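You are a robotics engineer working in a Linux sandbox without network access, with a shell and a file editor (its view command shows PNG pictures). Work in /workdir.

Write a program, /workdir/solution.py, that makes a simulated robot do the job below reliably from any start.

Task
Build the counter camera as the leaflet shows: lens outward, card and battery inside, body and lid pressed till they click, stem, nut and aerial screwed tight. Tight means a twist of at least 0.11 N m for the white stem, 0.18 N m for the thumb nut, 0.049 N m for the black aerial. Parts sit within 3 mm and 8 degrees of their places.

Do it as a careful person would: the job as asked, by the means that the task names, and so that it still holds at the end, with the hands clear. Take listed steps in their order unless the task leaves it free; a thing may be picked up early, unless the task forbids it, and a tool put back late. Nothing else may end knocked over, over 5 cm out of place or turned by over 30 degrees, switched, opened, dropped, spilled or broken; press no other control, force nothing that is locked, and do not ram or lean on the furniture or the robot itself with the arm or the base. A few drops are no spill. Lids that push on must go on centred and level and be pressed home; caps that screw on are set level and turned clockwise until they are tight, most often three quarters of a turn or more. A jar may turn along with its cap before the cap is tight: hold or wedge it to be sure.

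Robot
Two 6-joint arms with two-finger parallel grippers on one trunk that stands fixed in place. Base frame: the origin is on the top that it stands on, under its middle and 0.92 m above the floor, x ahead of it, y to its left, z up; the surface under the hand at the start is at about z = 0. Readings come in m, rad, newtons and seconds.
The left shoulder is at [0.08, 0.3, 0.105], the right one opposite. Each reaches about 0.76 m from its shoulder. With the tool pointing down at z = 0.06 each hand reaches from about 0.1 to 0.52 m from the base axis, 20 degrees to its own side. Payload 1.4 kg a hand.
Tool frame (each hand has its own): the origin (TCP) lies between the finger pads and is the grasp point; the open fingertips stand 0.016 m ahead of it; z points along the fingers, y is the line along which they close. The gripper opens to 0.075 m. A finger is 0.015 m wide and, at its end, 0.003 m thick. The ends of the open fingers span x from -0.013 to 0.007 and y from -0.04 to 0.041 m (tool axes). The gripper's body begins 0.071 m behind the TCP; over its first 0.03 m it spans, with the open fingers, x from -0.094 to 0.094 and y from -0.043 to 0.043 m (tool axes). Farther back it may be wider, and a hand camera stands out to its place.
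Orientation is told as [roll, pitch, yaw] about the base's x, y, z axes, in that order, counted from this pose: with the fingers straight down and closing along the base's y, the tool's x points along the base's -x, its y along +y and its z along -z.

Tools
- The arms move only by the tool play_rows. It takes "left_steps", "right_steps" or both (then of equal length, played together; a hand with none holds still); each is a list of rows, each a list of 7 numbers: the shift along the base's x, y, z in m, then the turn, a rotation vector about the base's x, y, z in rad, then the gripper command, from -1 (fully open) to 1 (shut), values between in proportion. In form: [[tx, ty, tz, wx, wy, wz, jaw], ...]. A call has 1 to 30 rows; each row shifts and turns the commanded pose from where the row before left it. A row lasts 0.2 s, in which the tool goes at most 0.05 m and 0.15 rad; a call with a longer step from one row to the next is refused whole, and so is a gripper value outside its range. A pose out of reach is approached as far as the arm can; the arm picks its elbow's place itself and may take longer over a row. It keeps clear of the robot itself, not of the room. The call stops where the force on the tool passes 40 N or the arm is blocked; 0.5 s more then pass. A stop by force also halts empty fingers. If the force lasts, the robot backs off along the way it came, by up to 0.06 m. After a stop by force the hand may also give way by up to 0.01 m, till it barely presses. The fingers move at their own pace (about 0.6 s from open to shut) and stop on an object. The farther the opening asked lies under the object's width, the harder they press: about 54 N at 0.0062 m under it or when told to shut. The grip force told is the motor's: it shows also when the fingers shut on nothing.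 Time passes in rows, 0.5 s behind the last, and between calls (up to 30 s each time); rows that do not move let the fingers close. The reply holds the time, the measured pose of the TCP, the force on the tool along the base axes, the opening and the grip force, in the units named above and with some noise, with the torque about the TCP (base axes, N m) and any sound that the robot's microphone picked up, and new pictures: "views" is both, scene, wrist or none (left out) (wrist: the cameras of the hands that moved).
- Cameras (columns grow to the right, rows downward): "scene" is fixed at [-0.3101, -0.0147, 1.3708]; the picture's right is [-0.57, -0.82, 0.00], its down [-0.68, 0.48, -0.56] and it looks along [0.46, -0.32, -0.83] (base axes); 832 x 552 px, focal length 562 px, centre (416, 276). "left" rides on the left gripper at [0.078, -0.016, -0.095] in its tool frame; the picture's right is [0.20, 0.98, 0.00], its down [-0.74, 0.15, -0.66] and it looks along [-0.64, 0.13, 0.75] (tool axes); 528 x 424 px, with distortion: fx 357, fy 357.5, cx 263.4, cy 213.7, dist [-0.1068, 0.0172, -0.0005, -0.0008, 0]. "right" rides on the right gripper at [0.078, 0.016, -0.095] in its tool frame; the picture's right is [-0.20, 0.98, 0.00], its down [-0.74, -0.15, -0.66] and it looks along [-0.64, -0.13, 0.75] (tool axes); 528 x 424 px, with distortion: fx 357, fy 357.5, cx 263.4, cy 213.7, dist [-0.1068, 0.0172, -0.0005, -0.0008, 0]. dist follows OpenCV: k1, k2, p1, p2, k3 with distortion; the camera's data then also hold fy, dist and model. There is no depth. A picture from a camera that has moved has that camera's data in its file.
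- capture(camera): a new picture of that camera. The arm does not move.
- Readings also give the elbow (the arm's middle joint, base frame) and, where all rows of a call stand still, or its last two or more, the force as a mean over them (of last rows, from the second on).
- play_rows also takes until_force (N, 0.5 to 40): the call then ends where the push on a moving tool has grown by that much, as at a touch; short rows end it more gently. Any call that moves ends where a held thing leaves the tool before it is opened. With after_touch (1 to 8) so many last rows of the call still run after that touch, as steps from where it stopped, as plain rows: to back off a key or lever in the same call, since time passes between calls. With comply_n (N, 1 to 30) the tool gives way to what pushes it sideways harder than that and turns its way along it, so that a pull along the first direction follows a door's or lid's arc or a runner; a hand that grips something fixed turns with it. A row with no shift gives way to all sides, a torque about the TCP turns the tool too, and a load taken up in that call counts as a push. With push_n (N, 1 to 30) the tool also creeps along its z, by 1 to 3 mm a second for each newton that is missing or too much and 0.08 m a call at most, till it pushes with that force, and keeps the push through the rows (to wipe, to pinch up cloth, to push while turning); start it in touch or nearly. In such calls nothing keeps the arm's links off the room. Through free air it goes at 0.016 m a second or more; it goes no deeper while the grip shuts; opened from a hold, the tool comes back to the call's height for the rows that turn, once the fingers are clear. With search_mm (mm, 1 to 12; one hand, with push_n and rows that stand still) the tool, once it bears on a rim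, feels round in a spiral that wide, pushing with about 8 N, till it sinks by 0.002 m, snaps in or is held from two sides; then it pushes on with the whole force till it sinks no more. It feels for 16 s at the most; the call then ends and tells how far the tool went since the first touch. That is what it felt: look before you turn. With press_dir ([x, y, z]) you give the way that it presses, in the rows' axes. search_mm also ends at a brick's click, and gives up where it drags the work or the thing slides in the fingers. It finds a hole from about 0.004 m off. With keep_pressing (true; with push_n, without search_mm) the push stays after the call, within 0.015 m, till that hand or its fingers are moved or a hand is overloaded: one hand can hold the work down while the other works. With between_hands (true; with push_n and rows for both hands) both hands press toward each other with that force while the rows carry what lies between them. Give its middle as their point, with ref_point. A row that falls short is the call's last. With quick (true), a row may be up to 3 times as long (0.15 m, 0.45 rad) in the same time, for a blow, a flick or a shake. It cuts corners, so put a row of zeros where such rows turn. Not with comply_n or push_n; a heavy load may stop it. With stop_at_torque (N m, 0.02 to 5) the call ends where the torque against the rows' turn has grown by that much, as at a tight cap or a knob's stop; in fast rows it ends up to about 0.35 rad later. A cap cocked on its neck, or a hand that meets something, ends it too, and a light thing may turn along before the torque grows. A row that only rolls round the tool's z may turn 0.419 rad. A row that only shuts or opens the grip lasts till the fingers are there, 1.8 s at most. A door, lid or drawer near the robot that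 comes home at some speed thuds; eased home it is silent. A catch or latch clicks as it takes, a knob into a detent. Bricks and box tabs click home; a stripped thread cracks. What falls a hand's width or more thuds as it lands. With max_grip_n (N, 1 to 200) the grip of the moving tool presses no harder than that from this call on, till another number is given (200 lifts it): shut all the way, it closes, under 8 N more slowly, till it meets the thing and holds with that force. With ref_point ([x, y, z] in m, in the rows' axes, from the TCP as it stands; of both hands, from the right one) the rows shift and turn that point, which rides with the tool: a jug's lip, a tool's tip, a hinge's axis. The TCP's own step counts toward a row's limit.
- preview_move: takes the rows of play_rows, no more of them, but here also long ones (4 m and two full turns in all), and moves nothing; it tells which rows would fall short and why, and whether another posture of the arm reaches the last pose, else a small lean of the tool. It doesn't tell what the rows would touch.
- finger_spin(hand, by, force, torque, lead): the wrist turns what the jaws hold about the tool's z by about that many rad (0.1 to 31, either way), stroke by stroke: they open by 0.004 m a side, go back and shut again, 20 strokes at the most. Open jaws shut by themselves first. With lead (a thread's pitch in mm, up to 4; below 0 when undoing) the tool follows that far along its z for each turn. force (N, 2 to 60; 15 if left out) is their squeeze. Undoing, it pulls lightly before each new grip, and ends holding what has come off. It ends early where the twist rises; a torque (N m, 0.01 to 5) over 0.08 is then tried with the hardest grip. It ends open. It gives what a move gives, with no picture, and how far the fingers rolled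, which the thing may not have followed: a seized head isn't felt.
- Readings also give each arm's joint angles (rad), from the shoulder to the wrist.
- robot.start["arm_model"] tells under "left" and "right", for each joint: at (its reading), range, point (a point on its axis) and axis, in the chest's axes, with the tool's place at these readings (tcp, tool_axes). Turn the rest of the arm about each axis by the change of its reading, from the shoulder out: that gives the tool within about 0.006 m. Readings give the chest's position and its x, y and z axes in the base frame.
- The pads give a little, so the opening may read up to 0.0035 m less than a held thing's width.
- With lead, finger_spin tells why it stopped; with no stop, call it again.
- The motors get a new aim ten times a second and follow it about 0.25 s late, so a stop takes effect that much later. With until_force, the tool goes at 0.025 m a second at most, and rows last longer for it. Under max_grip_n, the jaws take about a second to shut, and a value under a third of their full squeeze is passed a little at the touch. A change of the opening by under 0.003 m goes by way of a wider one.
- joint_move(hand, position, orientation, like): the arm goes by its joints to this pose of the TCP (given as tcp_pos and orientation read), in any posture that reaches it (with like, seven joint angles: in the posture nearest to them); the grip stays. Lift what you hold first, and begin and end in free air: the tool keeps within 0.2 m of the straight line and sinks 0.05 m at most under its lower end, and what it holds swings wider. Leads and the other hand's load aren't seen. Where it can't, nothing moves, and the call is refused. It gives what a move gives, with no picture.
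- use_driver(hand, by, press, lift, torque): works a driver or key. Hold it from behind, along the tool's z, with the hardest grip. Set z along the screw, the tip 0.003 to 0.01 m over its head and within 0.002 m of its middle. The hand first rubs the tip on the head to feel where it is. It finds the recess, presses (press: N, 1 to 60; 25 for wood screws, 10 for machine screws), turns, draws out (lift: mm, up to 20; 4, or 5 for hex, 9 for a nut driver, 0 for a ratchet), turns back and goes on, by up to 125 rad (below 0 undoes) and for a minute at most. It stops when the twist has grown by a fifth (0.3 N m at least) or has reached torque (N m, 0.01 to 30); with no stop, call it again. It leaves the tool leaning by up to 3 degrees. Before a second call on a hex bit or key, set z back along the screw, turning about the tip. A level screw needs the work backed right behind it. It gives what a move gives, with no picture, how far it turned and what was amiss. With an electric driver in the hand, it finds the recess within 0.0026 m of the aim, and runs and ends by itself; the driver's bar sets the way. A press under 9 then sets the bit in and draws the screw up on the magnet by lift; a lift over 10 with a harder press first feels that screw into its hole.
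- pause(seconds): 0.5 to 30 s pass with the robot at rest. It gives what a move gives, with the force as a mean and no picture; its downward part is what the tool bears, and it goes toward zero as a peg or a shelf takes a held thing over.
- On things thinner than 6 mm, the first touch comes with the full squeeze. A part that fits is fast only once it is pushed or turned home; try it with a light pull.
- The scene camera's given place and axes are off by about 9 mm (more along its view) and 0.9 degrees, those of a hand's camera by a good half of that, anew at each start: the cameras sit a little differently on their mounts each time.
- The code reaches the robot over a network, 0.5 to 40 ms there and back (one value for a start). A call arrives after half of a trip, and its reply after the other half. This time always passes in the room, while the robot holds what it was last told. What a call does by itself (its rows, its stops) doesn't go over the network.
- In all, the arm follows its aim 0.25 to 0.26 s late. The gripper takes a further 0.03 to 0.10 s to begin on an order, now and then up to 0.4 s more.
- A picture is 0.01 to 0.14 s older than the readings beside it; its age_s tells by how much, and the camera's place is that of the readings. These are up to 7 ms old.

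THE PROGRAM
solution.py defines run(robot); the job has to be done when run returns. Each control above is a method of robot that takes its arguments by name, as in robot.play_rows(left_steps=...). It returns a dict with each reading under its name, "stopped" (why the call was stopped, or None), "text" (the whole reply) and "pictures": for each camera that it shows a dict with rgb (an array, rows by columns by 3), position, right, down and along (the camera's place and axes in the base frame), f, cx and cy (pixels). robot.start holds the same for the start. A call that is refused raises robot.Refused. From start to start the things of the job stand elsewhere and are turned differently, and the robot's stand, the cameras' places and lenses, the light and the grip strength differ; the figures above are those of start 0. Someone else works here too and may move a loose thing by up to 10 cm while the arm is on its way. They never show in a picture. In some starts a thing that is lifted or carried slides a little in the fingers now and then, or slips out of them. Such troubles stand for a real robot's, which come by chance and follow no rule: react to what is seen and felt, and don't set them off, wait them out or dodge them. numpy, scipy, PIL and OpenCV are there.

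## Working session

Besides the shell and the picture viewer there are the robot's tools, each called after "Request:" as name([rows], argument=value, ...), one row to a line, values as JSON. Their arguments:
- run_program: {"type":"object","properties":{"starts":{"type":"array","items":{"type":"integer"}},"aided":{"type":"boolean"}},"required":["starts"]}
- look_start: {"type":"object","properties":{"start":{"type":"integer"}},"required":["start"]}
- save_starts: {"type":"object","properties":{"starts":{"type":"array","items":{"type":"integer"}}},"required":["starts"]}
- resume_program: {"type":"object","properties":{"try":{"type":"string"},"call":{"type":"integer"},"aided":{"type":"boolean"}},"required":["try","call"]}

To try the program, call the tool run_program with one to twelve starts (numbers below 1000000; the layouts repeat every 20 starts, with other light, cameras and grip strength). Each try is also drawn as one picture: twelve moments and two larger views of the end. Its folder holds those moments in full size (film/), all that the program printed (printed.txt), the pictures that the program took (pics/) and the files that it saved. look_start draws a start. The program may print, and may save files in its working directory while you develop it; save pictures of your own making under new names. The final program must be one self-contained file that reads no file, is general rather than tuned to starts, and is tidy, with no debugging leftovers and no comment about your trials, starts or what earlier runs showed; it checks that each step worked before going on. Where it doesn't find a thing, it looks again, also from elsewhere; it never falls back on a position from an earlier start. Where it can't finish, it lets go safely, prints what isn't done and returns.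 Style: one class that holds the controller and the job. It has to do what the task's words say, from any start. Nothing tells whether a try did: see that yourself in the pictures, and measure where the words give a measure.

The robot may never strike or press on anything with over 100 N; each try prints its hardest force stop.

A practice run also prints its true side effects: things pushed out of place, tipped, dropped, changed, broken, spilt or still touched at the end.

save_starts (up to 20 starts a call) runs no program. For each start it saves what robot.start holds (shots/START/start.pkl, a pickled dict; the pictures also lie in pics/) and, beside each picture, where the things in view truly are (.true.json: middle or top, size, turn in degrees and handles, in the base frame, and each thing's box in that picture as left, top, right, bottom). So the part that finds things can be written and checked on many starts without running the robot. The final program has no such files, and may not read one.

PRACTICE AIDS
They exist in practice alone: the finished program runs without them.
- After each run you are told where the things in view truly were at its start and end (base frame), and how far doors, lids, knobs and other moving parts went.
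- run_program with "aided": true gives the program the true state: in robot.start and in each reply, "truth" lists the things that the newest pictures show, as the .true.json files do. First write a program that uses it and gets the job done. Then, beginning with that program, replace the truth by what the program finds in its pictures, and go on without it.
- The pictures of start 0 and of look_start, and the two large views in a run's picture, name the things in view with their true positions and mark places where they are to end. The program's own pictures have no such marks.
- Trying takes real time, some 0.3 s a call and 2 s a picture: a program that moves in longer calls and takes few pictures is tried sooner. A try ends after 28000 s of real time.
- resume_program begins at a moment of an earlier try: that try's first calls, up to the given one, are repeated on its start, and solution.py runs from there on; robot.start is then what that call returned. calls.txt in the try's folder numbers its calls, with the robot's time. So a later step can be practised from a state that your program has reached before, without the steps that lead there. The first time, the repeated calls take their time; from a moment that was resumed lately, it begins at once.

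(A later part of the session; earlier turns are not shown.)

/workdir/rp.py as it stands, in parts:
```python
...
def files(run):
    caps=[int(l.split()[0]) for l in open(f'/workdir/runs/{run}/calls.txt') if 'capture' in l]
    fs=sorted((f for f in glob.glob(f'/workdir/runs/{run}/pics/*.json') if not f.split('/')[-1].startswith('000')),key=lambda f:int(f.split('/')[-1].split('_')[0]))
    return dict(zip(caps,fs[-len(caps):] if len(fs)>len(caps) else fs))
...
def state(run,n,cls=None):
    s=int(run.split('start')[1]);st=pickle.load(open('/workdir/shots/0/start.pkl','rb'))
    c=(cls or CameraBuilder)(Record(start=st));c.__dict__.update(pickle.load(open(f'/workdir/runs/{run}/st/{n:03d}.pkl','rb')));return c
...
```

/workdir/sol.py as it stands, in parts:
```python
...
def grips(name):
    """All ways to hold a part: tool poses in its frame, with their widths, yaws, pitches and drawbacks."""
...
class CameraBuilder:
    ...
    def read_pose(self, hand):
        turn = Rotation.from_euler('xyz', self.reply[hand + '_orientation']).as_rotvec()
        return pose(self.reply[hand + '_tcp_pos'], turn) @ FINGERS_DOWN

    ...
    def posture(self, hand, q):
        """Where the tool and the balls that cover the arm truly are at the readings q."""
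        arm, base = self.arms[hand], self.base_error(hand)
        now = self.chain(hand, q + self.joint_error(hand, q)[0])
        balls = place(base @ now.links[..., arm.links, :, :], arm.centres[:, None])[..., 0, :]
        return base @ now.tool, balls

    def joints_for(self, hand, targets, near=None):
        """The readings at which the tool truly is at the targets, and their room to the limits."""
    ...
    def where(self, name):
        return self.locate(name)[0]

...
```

```bash
cd /workdir && python3 - <<'E'
from rp import *
c=state('029_start65',164);g=grips('battery');print(g.tools[0]*(1,1,1,1e3));T=c.where('battery')@g.tools[0];print(T[:3,3]*1e3)
q,m=c.joints_for('left',T);print(q*100,m,c.arms['left'].q*100, c.posture('left',q)[0][:3,3]*1e3)
E
grep -n "^16[2-8] " runs/029_start65/calls.txt | cut -c1-200; grep -n "MOVED\|DROP\|PRINT" runs/029_start65/log.txt | tail -8
```

```text
[[  -0.9    0.    -0.5    6.4]
 [   0.     1.     0.     0. ]
 [   0.5    0.    -0.9   61. ]
 [   0.     0.     0.  1000. ]]
[104.4 -28.3  61.1]
[105.1  18.  205.8  85.2  97.8 162.7] 0.4321437870213165 [ 85.4  36.  190.9 102.9  96.2 133.9] [104.4 -28.3  61.1]
162:162 279.9 s play_rows
163:163 281.9 s play_rows
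164:164 281.9 s capture
165:165 283.1 s play_rows
166:166 284.7 s play_rows
167:167 284.7 s capture
168:168 285.8 s play_rows
110:DROP nut from [407.9 -19.9 147.3] to [283.  12.   8.] tilt 180
126:MOVED 90 arm [0.137, 0.134, 0.007] -127.0 [0.142, 0.146, 0.007] -141.0 0
134:DROP arm from [174.7  40.9 145.9] to [183.  62.   7.] tilt 0
157:DROP body from [ 379.  -151.5  111.7] to [ 388. -147.   28.] tilt 90
184:DROP aerial from [402.5 -12.  185.6] to [359. -76.   7.] tilt 90
206:DROP stem from [295.1 166.4 186.1] to [406. 128.  11.] tilt 90
227:PRINT Setback: the fingers missed the battery
229:MOVED 175 nut [0.283, 0.012, 0.008] -160.0 [0.32, 0.021, 0.008] -163.0 180
```

```bash
cd /workdir && sed -n '198,212p' runs/029_start65/log.txt | cut -c1-260; python3 - <<'E'
from rp import *
run='029_start65'
for n in sorted(files(run)):
    if n>125:
        c=state(run,n);print(n,[ (gap(c.arms[h].aim,c.read_pose(h))*1e3).round() for h in SIDE])
E
```

```text
#150 t256 play l n1 [373.8 327.4  66.1] F[-1. -1. -0.] M0.00 w38.5 g0  
#151 t258 play l n1 [373.7 327.9  66. ] F[ 1. -0.  0.] M0.01 w21.0 g28 {'max_grip_n': 30} 
#152 t259 play l n4 [372.1 328.4  95.8] F[-1.  0. -2.] M0.00 w21.0 g27  
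#153 t260 play l n1 [373.2 328.2 101.6] F[ 0.  0. -2.] M0.00 w21.0 g27  
#154 t262 play l n8 [286.3 171.7 244.3] F[ 1.  0. -2.] M-0.06 w75.1 g0  left hand out of reach, approached as far as the arm can: row 7 (row 7: joint 4 at its end (1 is at the shoulder); short by 0.037 m and 0.035 rad) | heard: thud, thud
HEARD 154 ['thud, thud'] 0
#155 t265 paus {'seconds': 2} 
#156 t267 play l n9 [383.9 390.9 195.9] F[1. 0. 0.] M0.02 w75.1 g0  
DROP stem from [295.1 166.4 186.1] to [406. 128.  11.] tilt 90
#158 t270 play l n9 [398.4 177.3 134.2] F[0. 1. 0.] M0.03 w75.1 g0  
#159   look l left:103/94/0 boar:21/100/1 leaf:85/100/0w
SEE 159 stem
#160 t273 play l n6 [381.3 176.5 105.4] F[1. 0. 1.] M0.01 w75.1 g0  
#161   look l left:103/97/0 foot:62/82/0 leaf:51/96/0
SEE 161 stem
126 [array([  5.,   9.,  16.,  18., -18.,   1.]), array([ -2.,  -1.,   0.,   6., -10.,  -3.])]Traceback (most recent call last):
  File "<stdin>", line 5, in <module>
  File "/workdir/rp.py", line 36, in state
    c=(cls or CameraBuilder)(Record(start=st));c.__dict__.update(pickle.load(open(f'/workdir/runs/{run}/st/{n:03d}.pkl','rb')));return c
                                                                             ~~~~^^^^^^^^^^^^^^^^^^^^^^^^^^^^^^^^^^^^^^^^^^^^
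FileNotFoundError: [Errno 2] No such file or directory: '/workdir/runs/029_start65/st/139.pkl'
```

```bash
cd /workdir && python3 - <<'E'
import glob,re,collections
D=collections.defaultdict(list)
for f in sorted(glob.glob('runs/02[68]*/log.txt')):
    L=[l.replace('[',' ').replace(']',' ').split() for l in open(f) if l.startswith('FEEL')]
    for a,b in zip(L,L[1:]+[[0,0,0]]):
        D[a[2],a[2]!=b[2] and '52' not in f[13:17] or a[2]!=b[2] and a[2]!='aerial'].append((float(a[-1]),a[9][0]+a[10]))
for k in sorted(D):print(k,' '.join('%.1f%s'%v for v in sorted(D[k])))
E
```

```text
('aerial', False) 7.3T1 7.4T1 8.4T3 8.6F3 8.6F3 8.9F3
('aerial', True) 3.1T2 3.1T2 3.3T2 3.7T2 4.3T2 5.0T2 5.2T2 6.8T1 7.5T1 8.3T1 8.4T1
('arm', False) 23.6F3 23.8F3 23.9F3 24.3F3 24.5F3 24.9F3
('arm', True) 12.9T2 13.7T2 13.8T2 13.8T2 15.2T2 16.4T2 19.1T1 20.4T1 21.4T1 21.6T1 21.8T1 21.8T1 22.0T1 22.1T1 22.3T1 22.3T1
('battery', False) 41.6F3 42.4F3 42.6F3 42.9F3 43.0F3 43.1F3 43.2F3 43.3F3 43.4F3 43.7F3 43.8F3 43.8F3
('battery', True) 23.3T3 23.9T3 24.1T2 29.3T2 30.2T2 31.6T2 32.7T2 34.1T2 35.1T2 35.6T2 37.6T1 38.0T2 40.5T1
('body', False) -0.4T2 0.5T2 0.6T2 0.7T2 1.3T2 6.6F3 6.9F3 6.9F3
('body', True) -0.8T2 0.4T2 0.4T2 0.5T2 0.9T2 1.0T2 1.2T1 1.4T2 2.5T1 3.4T1 3.6T1 3.8T1 3.9T1 4.0T1 4.1T1 4.4T1
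('card', False) 18.3F3
('card', True) 3.4T2 3.7T2 5.9T2 8.9T2 9.4T1 9.4T2 10.3T2 14.9T1 15.1T1 16.1T1 16.3T1 16.5T1 16.6T1 16.9T1 17.0T3
('lid', True) 1.1T2 1.1T2 1.6T1 1.9T1 1.9T1 2.1T1 2.6T1 2.6T1 2.7T1 2.9T1 2.9T1 3.0T1
('nut', False) 9.3F3 9.6F3 9.8F3 9.9F3 10.6F3 10.6F3 10.6F3 10.9F3 11.0F3 11.1F3
('nut', True) 4.8T2 5.4T2 5.4T2 5.6T2 5.9T2 6.0T2 6.1T2 6.2T1 6.6T2 6.9T1 7.6T1 7.9T1 8.3T1 8.4T1 8.5T1 8.8T1
('stem', False) 10.0F3 10.2F3 10.3F3 10.5F3 10.6F3 10.6F3 10.7F3 10.8F3 10.8F3 10.9F3 10.9F3 11.1F3
('stem', True) 2.4T2 2.9T2 3.1T2 3.2T2 3.4T2 3.4T2 3.6T2 3.7T2 4.2T2 7.0T1 7.8T1 8.3T1 8.8T1 8.8T1 8.9T1 9.0T1
```

```bash
cd /workdir; ls; wc -l src/*.py; cat mk.sh; cat patch2.py
```

```text
__pycache__
ba.py
ba2.py
cmp.py
col.py
common.py
det.py
det2.py
dev.py
devx.py
drop.py
exp.py
fake.py
fing.pkl
fing.py
fit_0.pkl
fit_12.pkl
fit_16.pkl
fit_23.pkl
fit_8.pkl
fit_9.pkl
kc.py
kin.py
kj.py
leaf.py
lg.sh
mk.sh
mkv.py
mock.py
models.py
mont.py
p1.py
p2.py
patch1.py
patch2.py
pics
rect.py
rep.sh
replay.py
rp.py
runs
shots
show.py
sol.py
sol_old4.py
sol_old5.py
sol_old6.py
soldev.py
solution.py
src
src_old1
src_old2
src_old3
src_old4
src_old5
src_old6
start0
state.pkl
sv.py
t1.py
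t2.py
t3.py
t4.py
t5.py
t6.py
tab.py
tk.py
v
vis.py
why.py
zoom.py
   479 src/a_geometry.py
   423 src/b_belief.py
   219 src/b_find.py
   361 src/c_motion.py
   124 src/d_plan.py
   456 src/e_job.py
  2062 total
cat /workdir/src/[a-z]_*.py > /workdir/sol.py
import re
def sub(f,a,b,n=1):
    s=open('src/'+f).read(); assert s.count(a)>=1,(f,a); open('src/'+f,'w').write(s.replace(a,b) if n==0 else s.replace(a,b,n))
def cut(f,a,b,new):
    s=open('src/'+f).read(); i=s.index(a); j=s.index(b,i) if b else len(s); open('src/'+f,'w').write(s[:i]+new+s[j:])
```

```bash
cd /workdir; cat src/e_job.py
```

```text
    # ------------------------------------------------------------ handling

    def headroom(self, name, tool):
        """How far open fingers at a tool pose have to rise to be well clear of a part."""
        top = place(self.where(name), SHAPES[name].corners)[:, 2].max()
        return np.clip(top - place(tool, PAD[None])[0, 2] + 1.4 * HOVER, HOVER, 80 * MM)

    def arrive(self, hand, tools, jaw=None):
        """Travels to the first of the tool poses, and keeps the other arm clear of them all."""
        postures = self.joints_for(hand, tools)[0]
        self.claim(hand, postures)
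        require(self.travel(hand, postures[0], jaw), f'the {hand} arm found no free way')

    def confirm(self, name, hand):
        """Looks at a part that a hand is about to touch; if it is not there, it has to be found anew."""
        if not self.look(hand, searching=True).get(name):
            self.distrust(name, f'the {name} was not where it had been seen')

    def grasp(self, hand, name, grip, width):
        """Comes down on a part and shuts the fingers on it, with the tool at a pose in the part's frame."""
        arm = self.arms[hand]
        planned = self.where(name)
        rise = self.headroom(name, planned @ grip)
        self.arrive(hand, lifted(np.array([rise, 0])) @ planned @ grip, min(width + 2 * GAPE + 6 * MM, OPEN))
        self.loosen(self.root(name), (1, 1, 0, 0, 0, 0))
        self.confirm(name, hand)
        if norm(gap(planned @ grip, self.where(name) @ grip) * (1, 1, 1, .05, .05, .05)) > 12 * MM:
            raise RuntimeError(f'the {name} has moved')
        self.line(hand, lifted(rise) @ self.where(name) @ grip)
        require(self.line(hand, self.where(name) @ grip, until_force=15), f'the fingers met something at the {name}')
        self.confirm(name, hand)
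        self.settle(hand, self.where(name) @ grip, tolerance=1.2 * MM)
        self.set_jaw(hand, 0, max_grip_n=GRIPS[name].squeeze)
        if not -4.5 * MM < arm.width - width < 2.5 * MM:
            self.set_jaw(hand, width + 2 * GAPE)
            self.distrust(name, f'the fingers missed the {name}')

    def pick(self, hand, name, choice):
        """Takes a part and lifts it; the pads centre it and set it square."""
        grip, pad = grips(name).tools[choice], pose(PAD)
        self.grasp(hand, name, grip, grips(name).widths[choice])
        slip = gap(pad, self.relation(name, hand)[0] @ grip @ pad) * (1, 0, 1, 0, 1, 0)
        self.believe(name, hand, pad @ pose(slip[:3], slip[3:]) @ inv(grip @ pad), IN_HAND, grip @ pad)
        self.arms[hand].holds = name
        self.ascend(hand, HOVER + SAG)

    def let_go(self, hand, parent):
        """Opens the fingers a little; the part stays with the parent."""
        arm = self.arms[hand]
        name, arm.holds = arm.holds, None
        self.hand_over(name, parent)
        self.set_jaw(hand, arm.width + GAPE + 2 * MM)

    def withdraw(self, hand, name):
        self.ascend(hand, self.headroom(name, self.where(hand)))

    def ground(self, name, deviation):
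        """Believes a part to stand on the counter, straight under where it was."""
        frame = self.where(name)
        self.believe(name, None, pose(frame[:3, 3] * (1, 1, 0), heading(frame) * Z), deviation)

    def mislay(self, name):
        """Notes that a part has fallen and has to be searched for."""
        self.ground(name, ON_COUNTER)
        self.trust[name] = 0

    def lose(self, hand):
        name, self.arms[hand].holds = self.arms[hand].holds, None
        self.mislay(name)
        raise RuntimeError(f'the {name} slipped out of the fingers')

    def put_down(self, hand, spot):
        """Sets the held part down on the counter."""
        name = self.arms[hand].holds
        self.arrive(hand, lifted(np.array([HOVER + SAG, 0])) @ spot @ inv(self.value[name]))
        self.look(hand)
        self.line(hand, lifted(-1.5 * MM) @ spot @ inv(self.value[name]), until_force=10)
        self.let_go(hand, None)
        self.ground(name, (3, 3, .3, 2, 2, 50))
        self.withdraw(hand, name)

    def fetch(self, name):
        """Gets a part into a hand in a way that suits its seat; returns that hand."""
        for _ in range(3):
            if self.parent[name] in SIDE:
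                break
            self.find(name, 'foot')
            plan = self.transfer_plan(name)
            self.pick(plan.hand, name, plan.choice)
            if plan.relay is not None:
                self.put_down(plan.hand, plan.relay)
        require(self.parent[name] in SIDE, f'no grip on the {name} suits its seat')
        return self.parent[name]

    # ------------------------------------------------------------ fitting

    def held_over(self, hand, rises):
        """Tool poses that hold the hand's part at these heights over its seat."""
        name = self.arms[hand].holds
        return self.seat(name) @ lifted(rises) @ inv(self.value[name])

    def rise(self, name):
        return gap(self.seat(name), self.where(name))[2]

    def approach(self, hand):
        """Carries the held part over its seat, turned the easiest way; returns the hands whose cameras watch."""
        arm = self.arms[hand]
        name, seat = arm.holds, SEATS[arm.holds]
        rises = np.array([seat.hover * MM + .7 * SAG, seat.drop * MM + clearing(name), seat.entry * MM, seat.drop * MM])
        turns = np.arange(0, 360, seat.period) * DEG
        tools = self.seat(name) @ lifted(rises)[:, None] @ yawed(turns) @ inv(self.value[name])
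        ease = self.ease(hand, tools, arm.width + GAPE, self.surroundings(hand))
        twist = np.abs(self.joints_for(hand, tools[0])[0][:, 5])
        self.turn_frame(name, -turns[(ease - .1 * twist).argmax()])
        self.arrive(hand, self.held_over(hand, rises))
        self.loosen(name, IN_HAND, inv(self.value[name]) @ pose(PAD))
        seen = self.look(hand)
        if not self.view(OTHER[hand], name, hand):
            return [hand]
        if not seen.get(seat.on):
            self.cross_check(OTHER[hand], name)
        return [hand, OTHER[hand]]

    def cross_check(self, hand, name):
        """Looks at a part over its seat, and goes on to where it shows from another side."""
        self.look(hand)
        self.view(hand, name, hand)

    def watch(self, name, cameras):
        """Looks at a part and at what it goes on, which has to be where it is believed to be."""
        seen = self.look(*cameras)
        carriers = self.mounted if SEATS[name].on in ('foot', 'stem') else self.riders('arm')
        verdicts = [seen[other] for other in carriers if other in seen and other != name]
        if verdicts and not any(verdicts):
            self.distrust('foot', f'the {SEATS[name].on} was not where it had been seen')
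        return seen.get(name)

    def line_up(self, hand, cameras, aside):
        """Brings the held part to rest just over the mouth of its seat, by what the cameras see."""
        name = self.arms[hand].holds
        entry = SEATS[name].entry * MM
        for clear in (7 * MM, 3 * MM, 3 * MM):
            require(self.watch(name, cameras), f'the {name} was not seen in the fingers')
            miss = gap(aside @ self.seat(name) @ lifted(entry), self.where(name))
            require(norm(miss[:2]) < 2 * HOVER, f'the {name} is not over its seat')
            if norm(miss[:2]) < .8 * MM and miss[2] < 5 * MM and norm(miss[3:]) < .025:
                break
            clear = min(clear, max(miss[2], 3 * MM))
            target = aside @ self.held_over(hand, entry + clear)
            if norm(miss[:3] - clear * Z) > 3 * MM:
                self.line(hand, target, 4 * MM)
            self.settle(hand, target, self.value[name][:3, 3], clear / 5, 3)

    def feel_in(self, hand, aside):
        """Lowers the held part onto the mouth of its seat and bears on it a little; tells whether it sank in."""
        arm = self.arms[hand]
        name, seat = arm.holds, SEATS[arm.holds]
        inside = (seat.entry - min(3, (seat.entry - seat.drop) / 2)) * MM
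        self.line(hand, aside @ self.held_over(hand, (seat.entry - 4) * MM), 2 * MM)
        for force in (3, 5) if name == 'aerial' else (5, 8):
            if self.rise(name) > inside:
                self.bear(hand, arm.q, force, self.value[name][:3, 3])
        return self.rise(name) < inside

    def lower(self, hand, cameras):
        """Lets the held part down into its seat; if it lands on the rim, it is tried a little to each side."""
        arm = self.arms[hand]
        name, seat = arm.holds, SEATS[arm.holds]
        for attempt in range(7):
            aside = pose(1.2 * MM * (attempt > 1) * yawed(2.5 * attempt)[:3, 0])
            self.line_up(hand, cameras, aside)
            if self.feel_in(hand, aside):
                if self.rise(name) > (seat.drop + 1) * MM:
                    self.descend(hand, self.rise(name) - seat.drop * MM)
                self.look(*cameras)
                if self.rise(name) < max(seat.drop + 3.5, .5 * seat.entry) * MM:
                    return
            arm.trim = np.zeros(6)
            self.line(hand, lifted((seat.entry + 5) * MM - self.rise(name)) @ self.where(hand))
            self.loosen(name, IN_HAND, inv(self.value[name]) @ pose(PAD))
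            self.jostle()
            if attempt % 2 and len(cameras) > 1:
                self.cross_check(cameras[1], name)
        raise RuntimeError(f'the {name} did not go into its seat')

    def descend(self, hand, depth):
        """Takes a part that has entered its seat straight down from where it is, so as not to pry at the seat."""
        self.arms[hand].trim = np.zeros(6)
        self.line(hand, pose(-depth * self.seat(self.arms[hand].holds)[:3, 2]) @ self.where(hand), 3 * MM, until_force=12)

    def take_seated(self, name, rise, deviation):
        """Believes a part to be centred on its seat; only the stem's frame and the arm are free to turn there."""
        seat = SEATS[name]
        turn = heading(inv(self.seat(name)) @ self.where(name)) * (name in ('stem', 'arm'))
        relative = yawed(turn) @ pose(np.multiply(seat.at, MM)) @ lifted(rise)
        self.believe(name, seat.on, relative, deviation, BOSS if name == 'arm' else np.eye(4))

    def install(self, name):
        """Fetches a part, puts it into its seat and lets go of it."""
        if name in self.mounted:
            return
        hand = self.fetch(name)
        self.find('foot')
        cameras = self.approach(hand)
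        self.lower(hand, cameras)
        if name == 'body':
            self.press(hand, PAD, SEATING_FORCES)
        self.let_go(hand, SEATS[name].on)
        self.take_seated(name, np.clip(self.rise(name), 0, SEATS[name].drop * MM),
                         (.3, .3, 1, 70, 20, 60) if name == 'arm' else (.3, .3, 2.5, 8, 8, 8))
        self.mounted.append(name)
        self.withdraw(hand, name)
        if all(self.look(*cameras).get(name) is False for _ in range(2)) and self.is_gone(name, cameras[-1]):
            self.mounted.remove(name)
            self.mislay(name)
            raise RuntimeError(f'the {name} did not stay on its seat')

    def is_gone(self, name, hand):
        """Whether a camera plainly sees something of another colour where a part should be."""
        pic, screens = self.snap(hand), self.screens(hand)
        self.balance(hand, pic, screens)
        shown, match = self.colour_check(name, pic, self.relation(name, (hand, 'camera'))[0], screens)
        return shown > .4 and match < .12

    # ------------------------------------------------------------ latches

    def press(self, hand, point, forces):
        """Bears down harder and harder till the latches are heard to have taken, or the tool drifts."""
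        posture, start = self.arms[hand].q, self.where(hand)
        for force in forces:
            self.bear(hand, posture, force, point)
            drift = (self.where(hand) - start)[:2] @ np.r_[point, 1]
            if self.latches >= self.latches_due() or norm(drift) > 6 * MM:
                break
        self.bear(hand, self.arms[hand].q, 0)

    def touch(self, name, spots):
        """Sets the tips of shut fingers on the easiest of some spots on top of a part; returns the hand."""
        self.find('foot')
        yaws, pitches = np.array(list(itertools.product(np.arange(24) * 15 * DEG, PITCHES))).T
        tools = (pose(np.multiply(spots, MM) + 3 * MM * Z)[:, None] @ pointing(yaws, pitches) @ pose(-TIP)).reshape(-1, 4, 4)
        costs = np.tile(awkwardness(pitches), len(spots))
        hand, choice = self.easiest(self.where(name) @ tools, MM, self.surroundings(), costs)
        self.arrive(hand, lifted(np.array([2.5 * HOVER, 0])) @ self.where(name) @ tools[choice], 0)
        self.confirm(name, hand)
        self.line(hand, self.where(name) @ tools[choice])
        self.look(hand)
        self.settle(hand, self.where(name) @ tools[choice], TIP, 1.5 * MM, 3)
        self.line(hand, lifted(-4 * MM) @ self.where(name) @ tools[choice])
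        return hand

    def tap(self, name):
        """Presses a part into its latch with the fingertips, which cannot pry at it."""
        hand = self.touch(name, LATCHES[name].spots)
        self.press(hand, TIP, LATCHES[name].forces)
        self.ascend(hand, 2.5 * HOVER)

    def tug(self, handle):
        """Pulls lightly at a part and sets it back: either the latches hold it, or they are freed to take anew."""
        self.find('foot')
        ways, things = grips(handle), self.surroundings(without=[handle])
        hand, choice = self.easiest(self.where(handle) @ ways.tools, ways.widths + 2 * GAPE, things, ways.costs)
        self.grasp(hand, handle, ways.tools[choice], ways.widths[choice])
        self.arms[hand].trim = np.zeros(6)
        start, rise = self.where(hand), 0
        for pull in np.arange(4, 19, 2) * MM:
            if rise < 4.5 * MM:
                self.line(hand, lifted(pull) @ start)
                rise = self.where(hand)[2, 3] - start[2, 3]
        if rise < 2 * MM:
            self.latches = max(self.latches, 1 + (handle == 'lid' or 'lid' in self.done))
        self.line(hand, start, 3 * MM)
        self.press(hand, PAD, SEATING_FORCES[:1 if handle == 'aerial' else 3])
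        self.set_jaw(hand, ways.widths[choice] + 2 * GAPE)
        self.withdraw(hand, handle)

    def unlatched(self):
        return self.latches < sum(name in self.mounted for name in LATCHES)

    def latch(self):
        """Sees to it that the body and the lid, as far as the job has got, have clicked and not come loose since."""
        due = [name for name in list(SEATS)[:len(self.done) + 1] if name in LATCHES]
        for name in due:
            self.persist(self.install, name)
        suspect = 'lid' if 'lid' in due and 'lid' not in self.done else 'body'
        taps = [(self.tap, name) for name in dict.fromkeys([suspect, *due])]
        for remedy, name in (*taps, (self.tug, suspect), *taps, (self.tug, 'aerial'), *taps):
            if self.unlatched() and name in self.mounted:
                self.attempt(remedy, name)
        if self.unlatched():
            self.unmount(suspect)
            raise RuntimeError(f'the {suspect} did not latch')

    def unmount(self, name):
        """Takes a part to lie loose and askew on its seat, so that it is lifted off and put in again."""
        self.hand_over(name, None)
        self.loosen(name, (4, 4, 4, 80, 80, 80))
        self.trust[name] = 1
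        self.mounted.remove(name)

    # ------------------------------------------------------------ screwing

    def ring(self, name, plan, rises):
        """The tool poses of a stroke around a part at these heights over its seat, and their postures."""
        tools = pose(self.seat(name)[:3, 3]) @ lifted(rises * np.ones(len(plan.tools))) @ plan.tools
        return tools, self.joints_for(plan.hand, tools)[0]

    def stroke(self, name, plan, squeeze):
        """Grips a part, turns it clockwise and goes back open; tells whether the twist stopped it at once."""
        hand, width = plan.hand, GRIPS[name].width * MM
        rise = np.clip(self.rise(name), 0, 8 * MM)
        tools, postures = self.ring(name, plan, rise - np.linspace(0, MM, len(plan.tools)))
        self.settle(hand, tools[0], tolerance=1.2 * MM, tries=3)
        self.set_jaw(hand, 0, max_grip_n=squeeze)
        require(abs(self.arms[hand].width - width) < 5 * MM, f'the fingers missed the {name}')
        self.play(hand, postures[1:], stop_at_torque=THREADS[name].twist)
        stiff = 'torque' in (self.reply['stopped'] or '')
        reached = norm(postures - self.arms[hand].q, axis=1).argmin()
        self.set_jaw(hand, width + 2 * GAPE)
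        self.play(hand, self.ring(name, plan, rise)[1][reached::-1])
        self.loosen(name, (0, 0, .7, 0, 0, 0))
        self.jostle()
        if name == 'nut':
            self.loosen('arm', (0, 0, 0, 20, 5, 100), BOSS)
        return stiff and reached < 4

    def screw(self, name):
        """Turns a part, stroke by stroke, till it is down and the twist tells twice running that it is tight."""
        self.find('foot')
        plan = self.stroke_plan(name)
        hand, door, over = plan.hand, plan.door, self.ring(name, plan, plan.over)[0]
        self.arrive(hand, np.concatenate([over[[door]], self.ring(name, plan, 0)[0]]),
                    GRIPS[name].width * MM + 2 * GAPE + 2 * MM)
        cameras = [hand] + [OTHER[hand]] * self.view(OTHER[hand], name, hand)
        self.watch(name, cameras)
        require(self.line(hand, self.ring(name, plan, self.rise(name))[0][door], until_force=15),
                f'the fingers met something at the {name}')
        self.play(hand, self.ring(name, plan, self.rise(name))[1][door::-1])
        stops, stalled, lowest, tight = 0, 0, np.inf, False
        for _ in range(45):
            stiff = self.stroke(name, plan, THREADS[name].squeeze * np.clip(stalled / (2.5 * np.pi), 1, 2))
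            self.watch(name, cameras)
            stops, stalled = (stops + 1) * stiff, stalled + len(plan.tools) * 15 * DEG
            if self.rise(name) < lowest - .3 * MM:
                lowest, stalled = self.rise(name), 0
            tight = stops > 1 and self.rise(name) < min(stops - .5, 3.5) * MM
            if tight:
                break
        self.play(hand, self.ring(name, plan, 0)[1][:door + 1])
        self.ascend(hand, plan.over)
        require(tight, f'the {name} did not come tight')
        for part in ['arm'] * (name == 'nut') + [name]:
            self.take_seated(part, 0, (.3, .3, .5, 8, 8, 30 if part == 'arm' else 8))

    def swivel(self):
        """By how much the work on the arm has turned it backwards, and the stem with it, since the nut was tightened."""
        self.bearings.append(heading(self.where('arm')))
        return wrapped(self.bearings[-1] - np.array(self.bearings)).max()

    def swing_back(self):
        """Drags the lid clockwise round the stem with the fingertips, till the stem is as tight as it was."""
        hand = self.touch('lid', [(10, 0, 23)])
        axis, start, swivel = self.where('stem'), self.where(hand), self.swivel()

        def turned():
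            x, y, _ = place(inv(axis) @ np.array([start, self.where(hand)]), TIP[None])[:, 0].T
            return -wrapped(np.diff(np.arctan2(y, x))[0])

        for turn in np.arange(0, swivel + 12 * DEG, 2 * DEG):
            if turned() < swivel - DEG:
                target = axis @ yawed(-turn) @ inv(axis) @ start
                self.bear(hand, self.joints_for(hand, target, self.arms[hand].q)[0], 9, TIP)
        self.value['arm'] = yawed(-turned()) @ self.value['arm']
        self.loosen('arm', (0, 0, 0, 0, 0, 60), BOSS)
        self.bear(hand, self.arms[hand].q, 0)
        self.ascend(hand, 2.5 * HOVER)

    def secure(self):
        """Looks the finished camera over: its latches have to hold and its stem still has to be tight."""
        self.latch()
        self.trust['foot'] = 1
        self.find('foot')
        if self.swivel() > 4 * DEG:
            self.swing_back()
            raise RuntimeError('the stem had come loose')

    # ------------------------------------------------------------ the job

    def back_off(self):
        """Lifts any hand that is down among the things, opening it first unless it carries a part."""
        for hand, arm in self.arms.items():
            if min(self.room(hand, arm.q))[0] < 12 * MM:
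                arm.trim = np.zeros(6)
                if not arm.holds and arm.jaw < arm.width - MM:
                    self.set_jaw(hand, arm.width + 2 * GAPE)
                self.ascend(hand, 2 * HOVER)
            arm.claim = np.zeros((0, 6))
        self.jostle()

    def attempt(self, step, *arguments):
        """Does a step, or gets back into free air if it breaks off; tells whether it worked."""
        try:
            step(*arguments)
            return True
        except (RuntimeError, self.robot.Refused) as setback:
            print('Setback:', setback)
        with contextlib.suppress(RuntimeError, self.robot.Refused):
            self.back_off()
        return False

    def persist(self, step, *arguments):
        """Does a step, and begins it anew each time that it breaks off."""
        require(any(self.attempt(step, *arguments) for _ in range(7)), 'too many setbacks')

    def assemble(self, name):
        """Does the leaflet's step for one part."""
        if name == 'arm':
            self.choose_bearing()
        self.persist(self.install, name)
        if name in THREADS:
            self.persist(self.screw, name)
        if name == 'aerial':
            self.attempt(self.tap, 'body')
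        self.persist(self.latch)
        self.done.append(name)
        if 'nut' in self.done:
            self.swivel()

    def stand_back(self):
        """Sets down whatever is still in a hand and takes both arms out of the way."""
        for hand, arm in self.arms.items():
            with contextlib.suppress(RuntimeError, self.robot.Refused):
                if arm.holds:
                    name, things = arm.holds, self.surroundings(hand)
                    spots = self.free_spots(name, things)
                    self.put_down(hand, spots[self.ease(hand, spots[None] @ inv(self.value[name]), arm.width, things).argmax()])
            with contextlib.suppress(RuntimeError, self.robot.Refused):
                self.park(hand)

    def build(self):
        """Does the whole job, or as much of it as can be done, and says what is left."""
        try:
            self.wake()
            self.survey()
            for name in SEATS:
                self.assemble(name)
            self.persist(self.secure)
            print('The camera is built.')
        except (RuntimeError, self.robot.Refused) as reason:
            print(f'Giving up: {reason}. Not done:', ', '.join(name for name in SEATS if name not in self.done))
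        self.stand_back()


def run(robot):
    CameraBuilder(robot).build()
```

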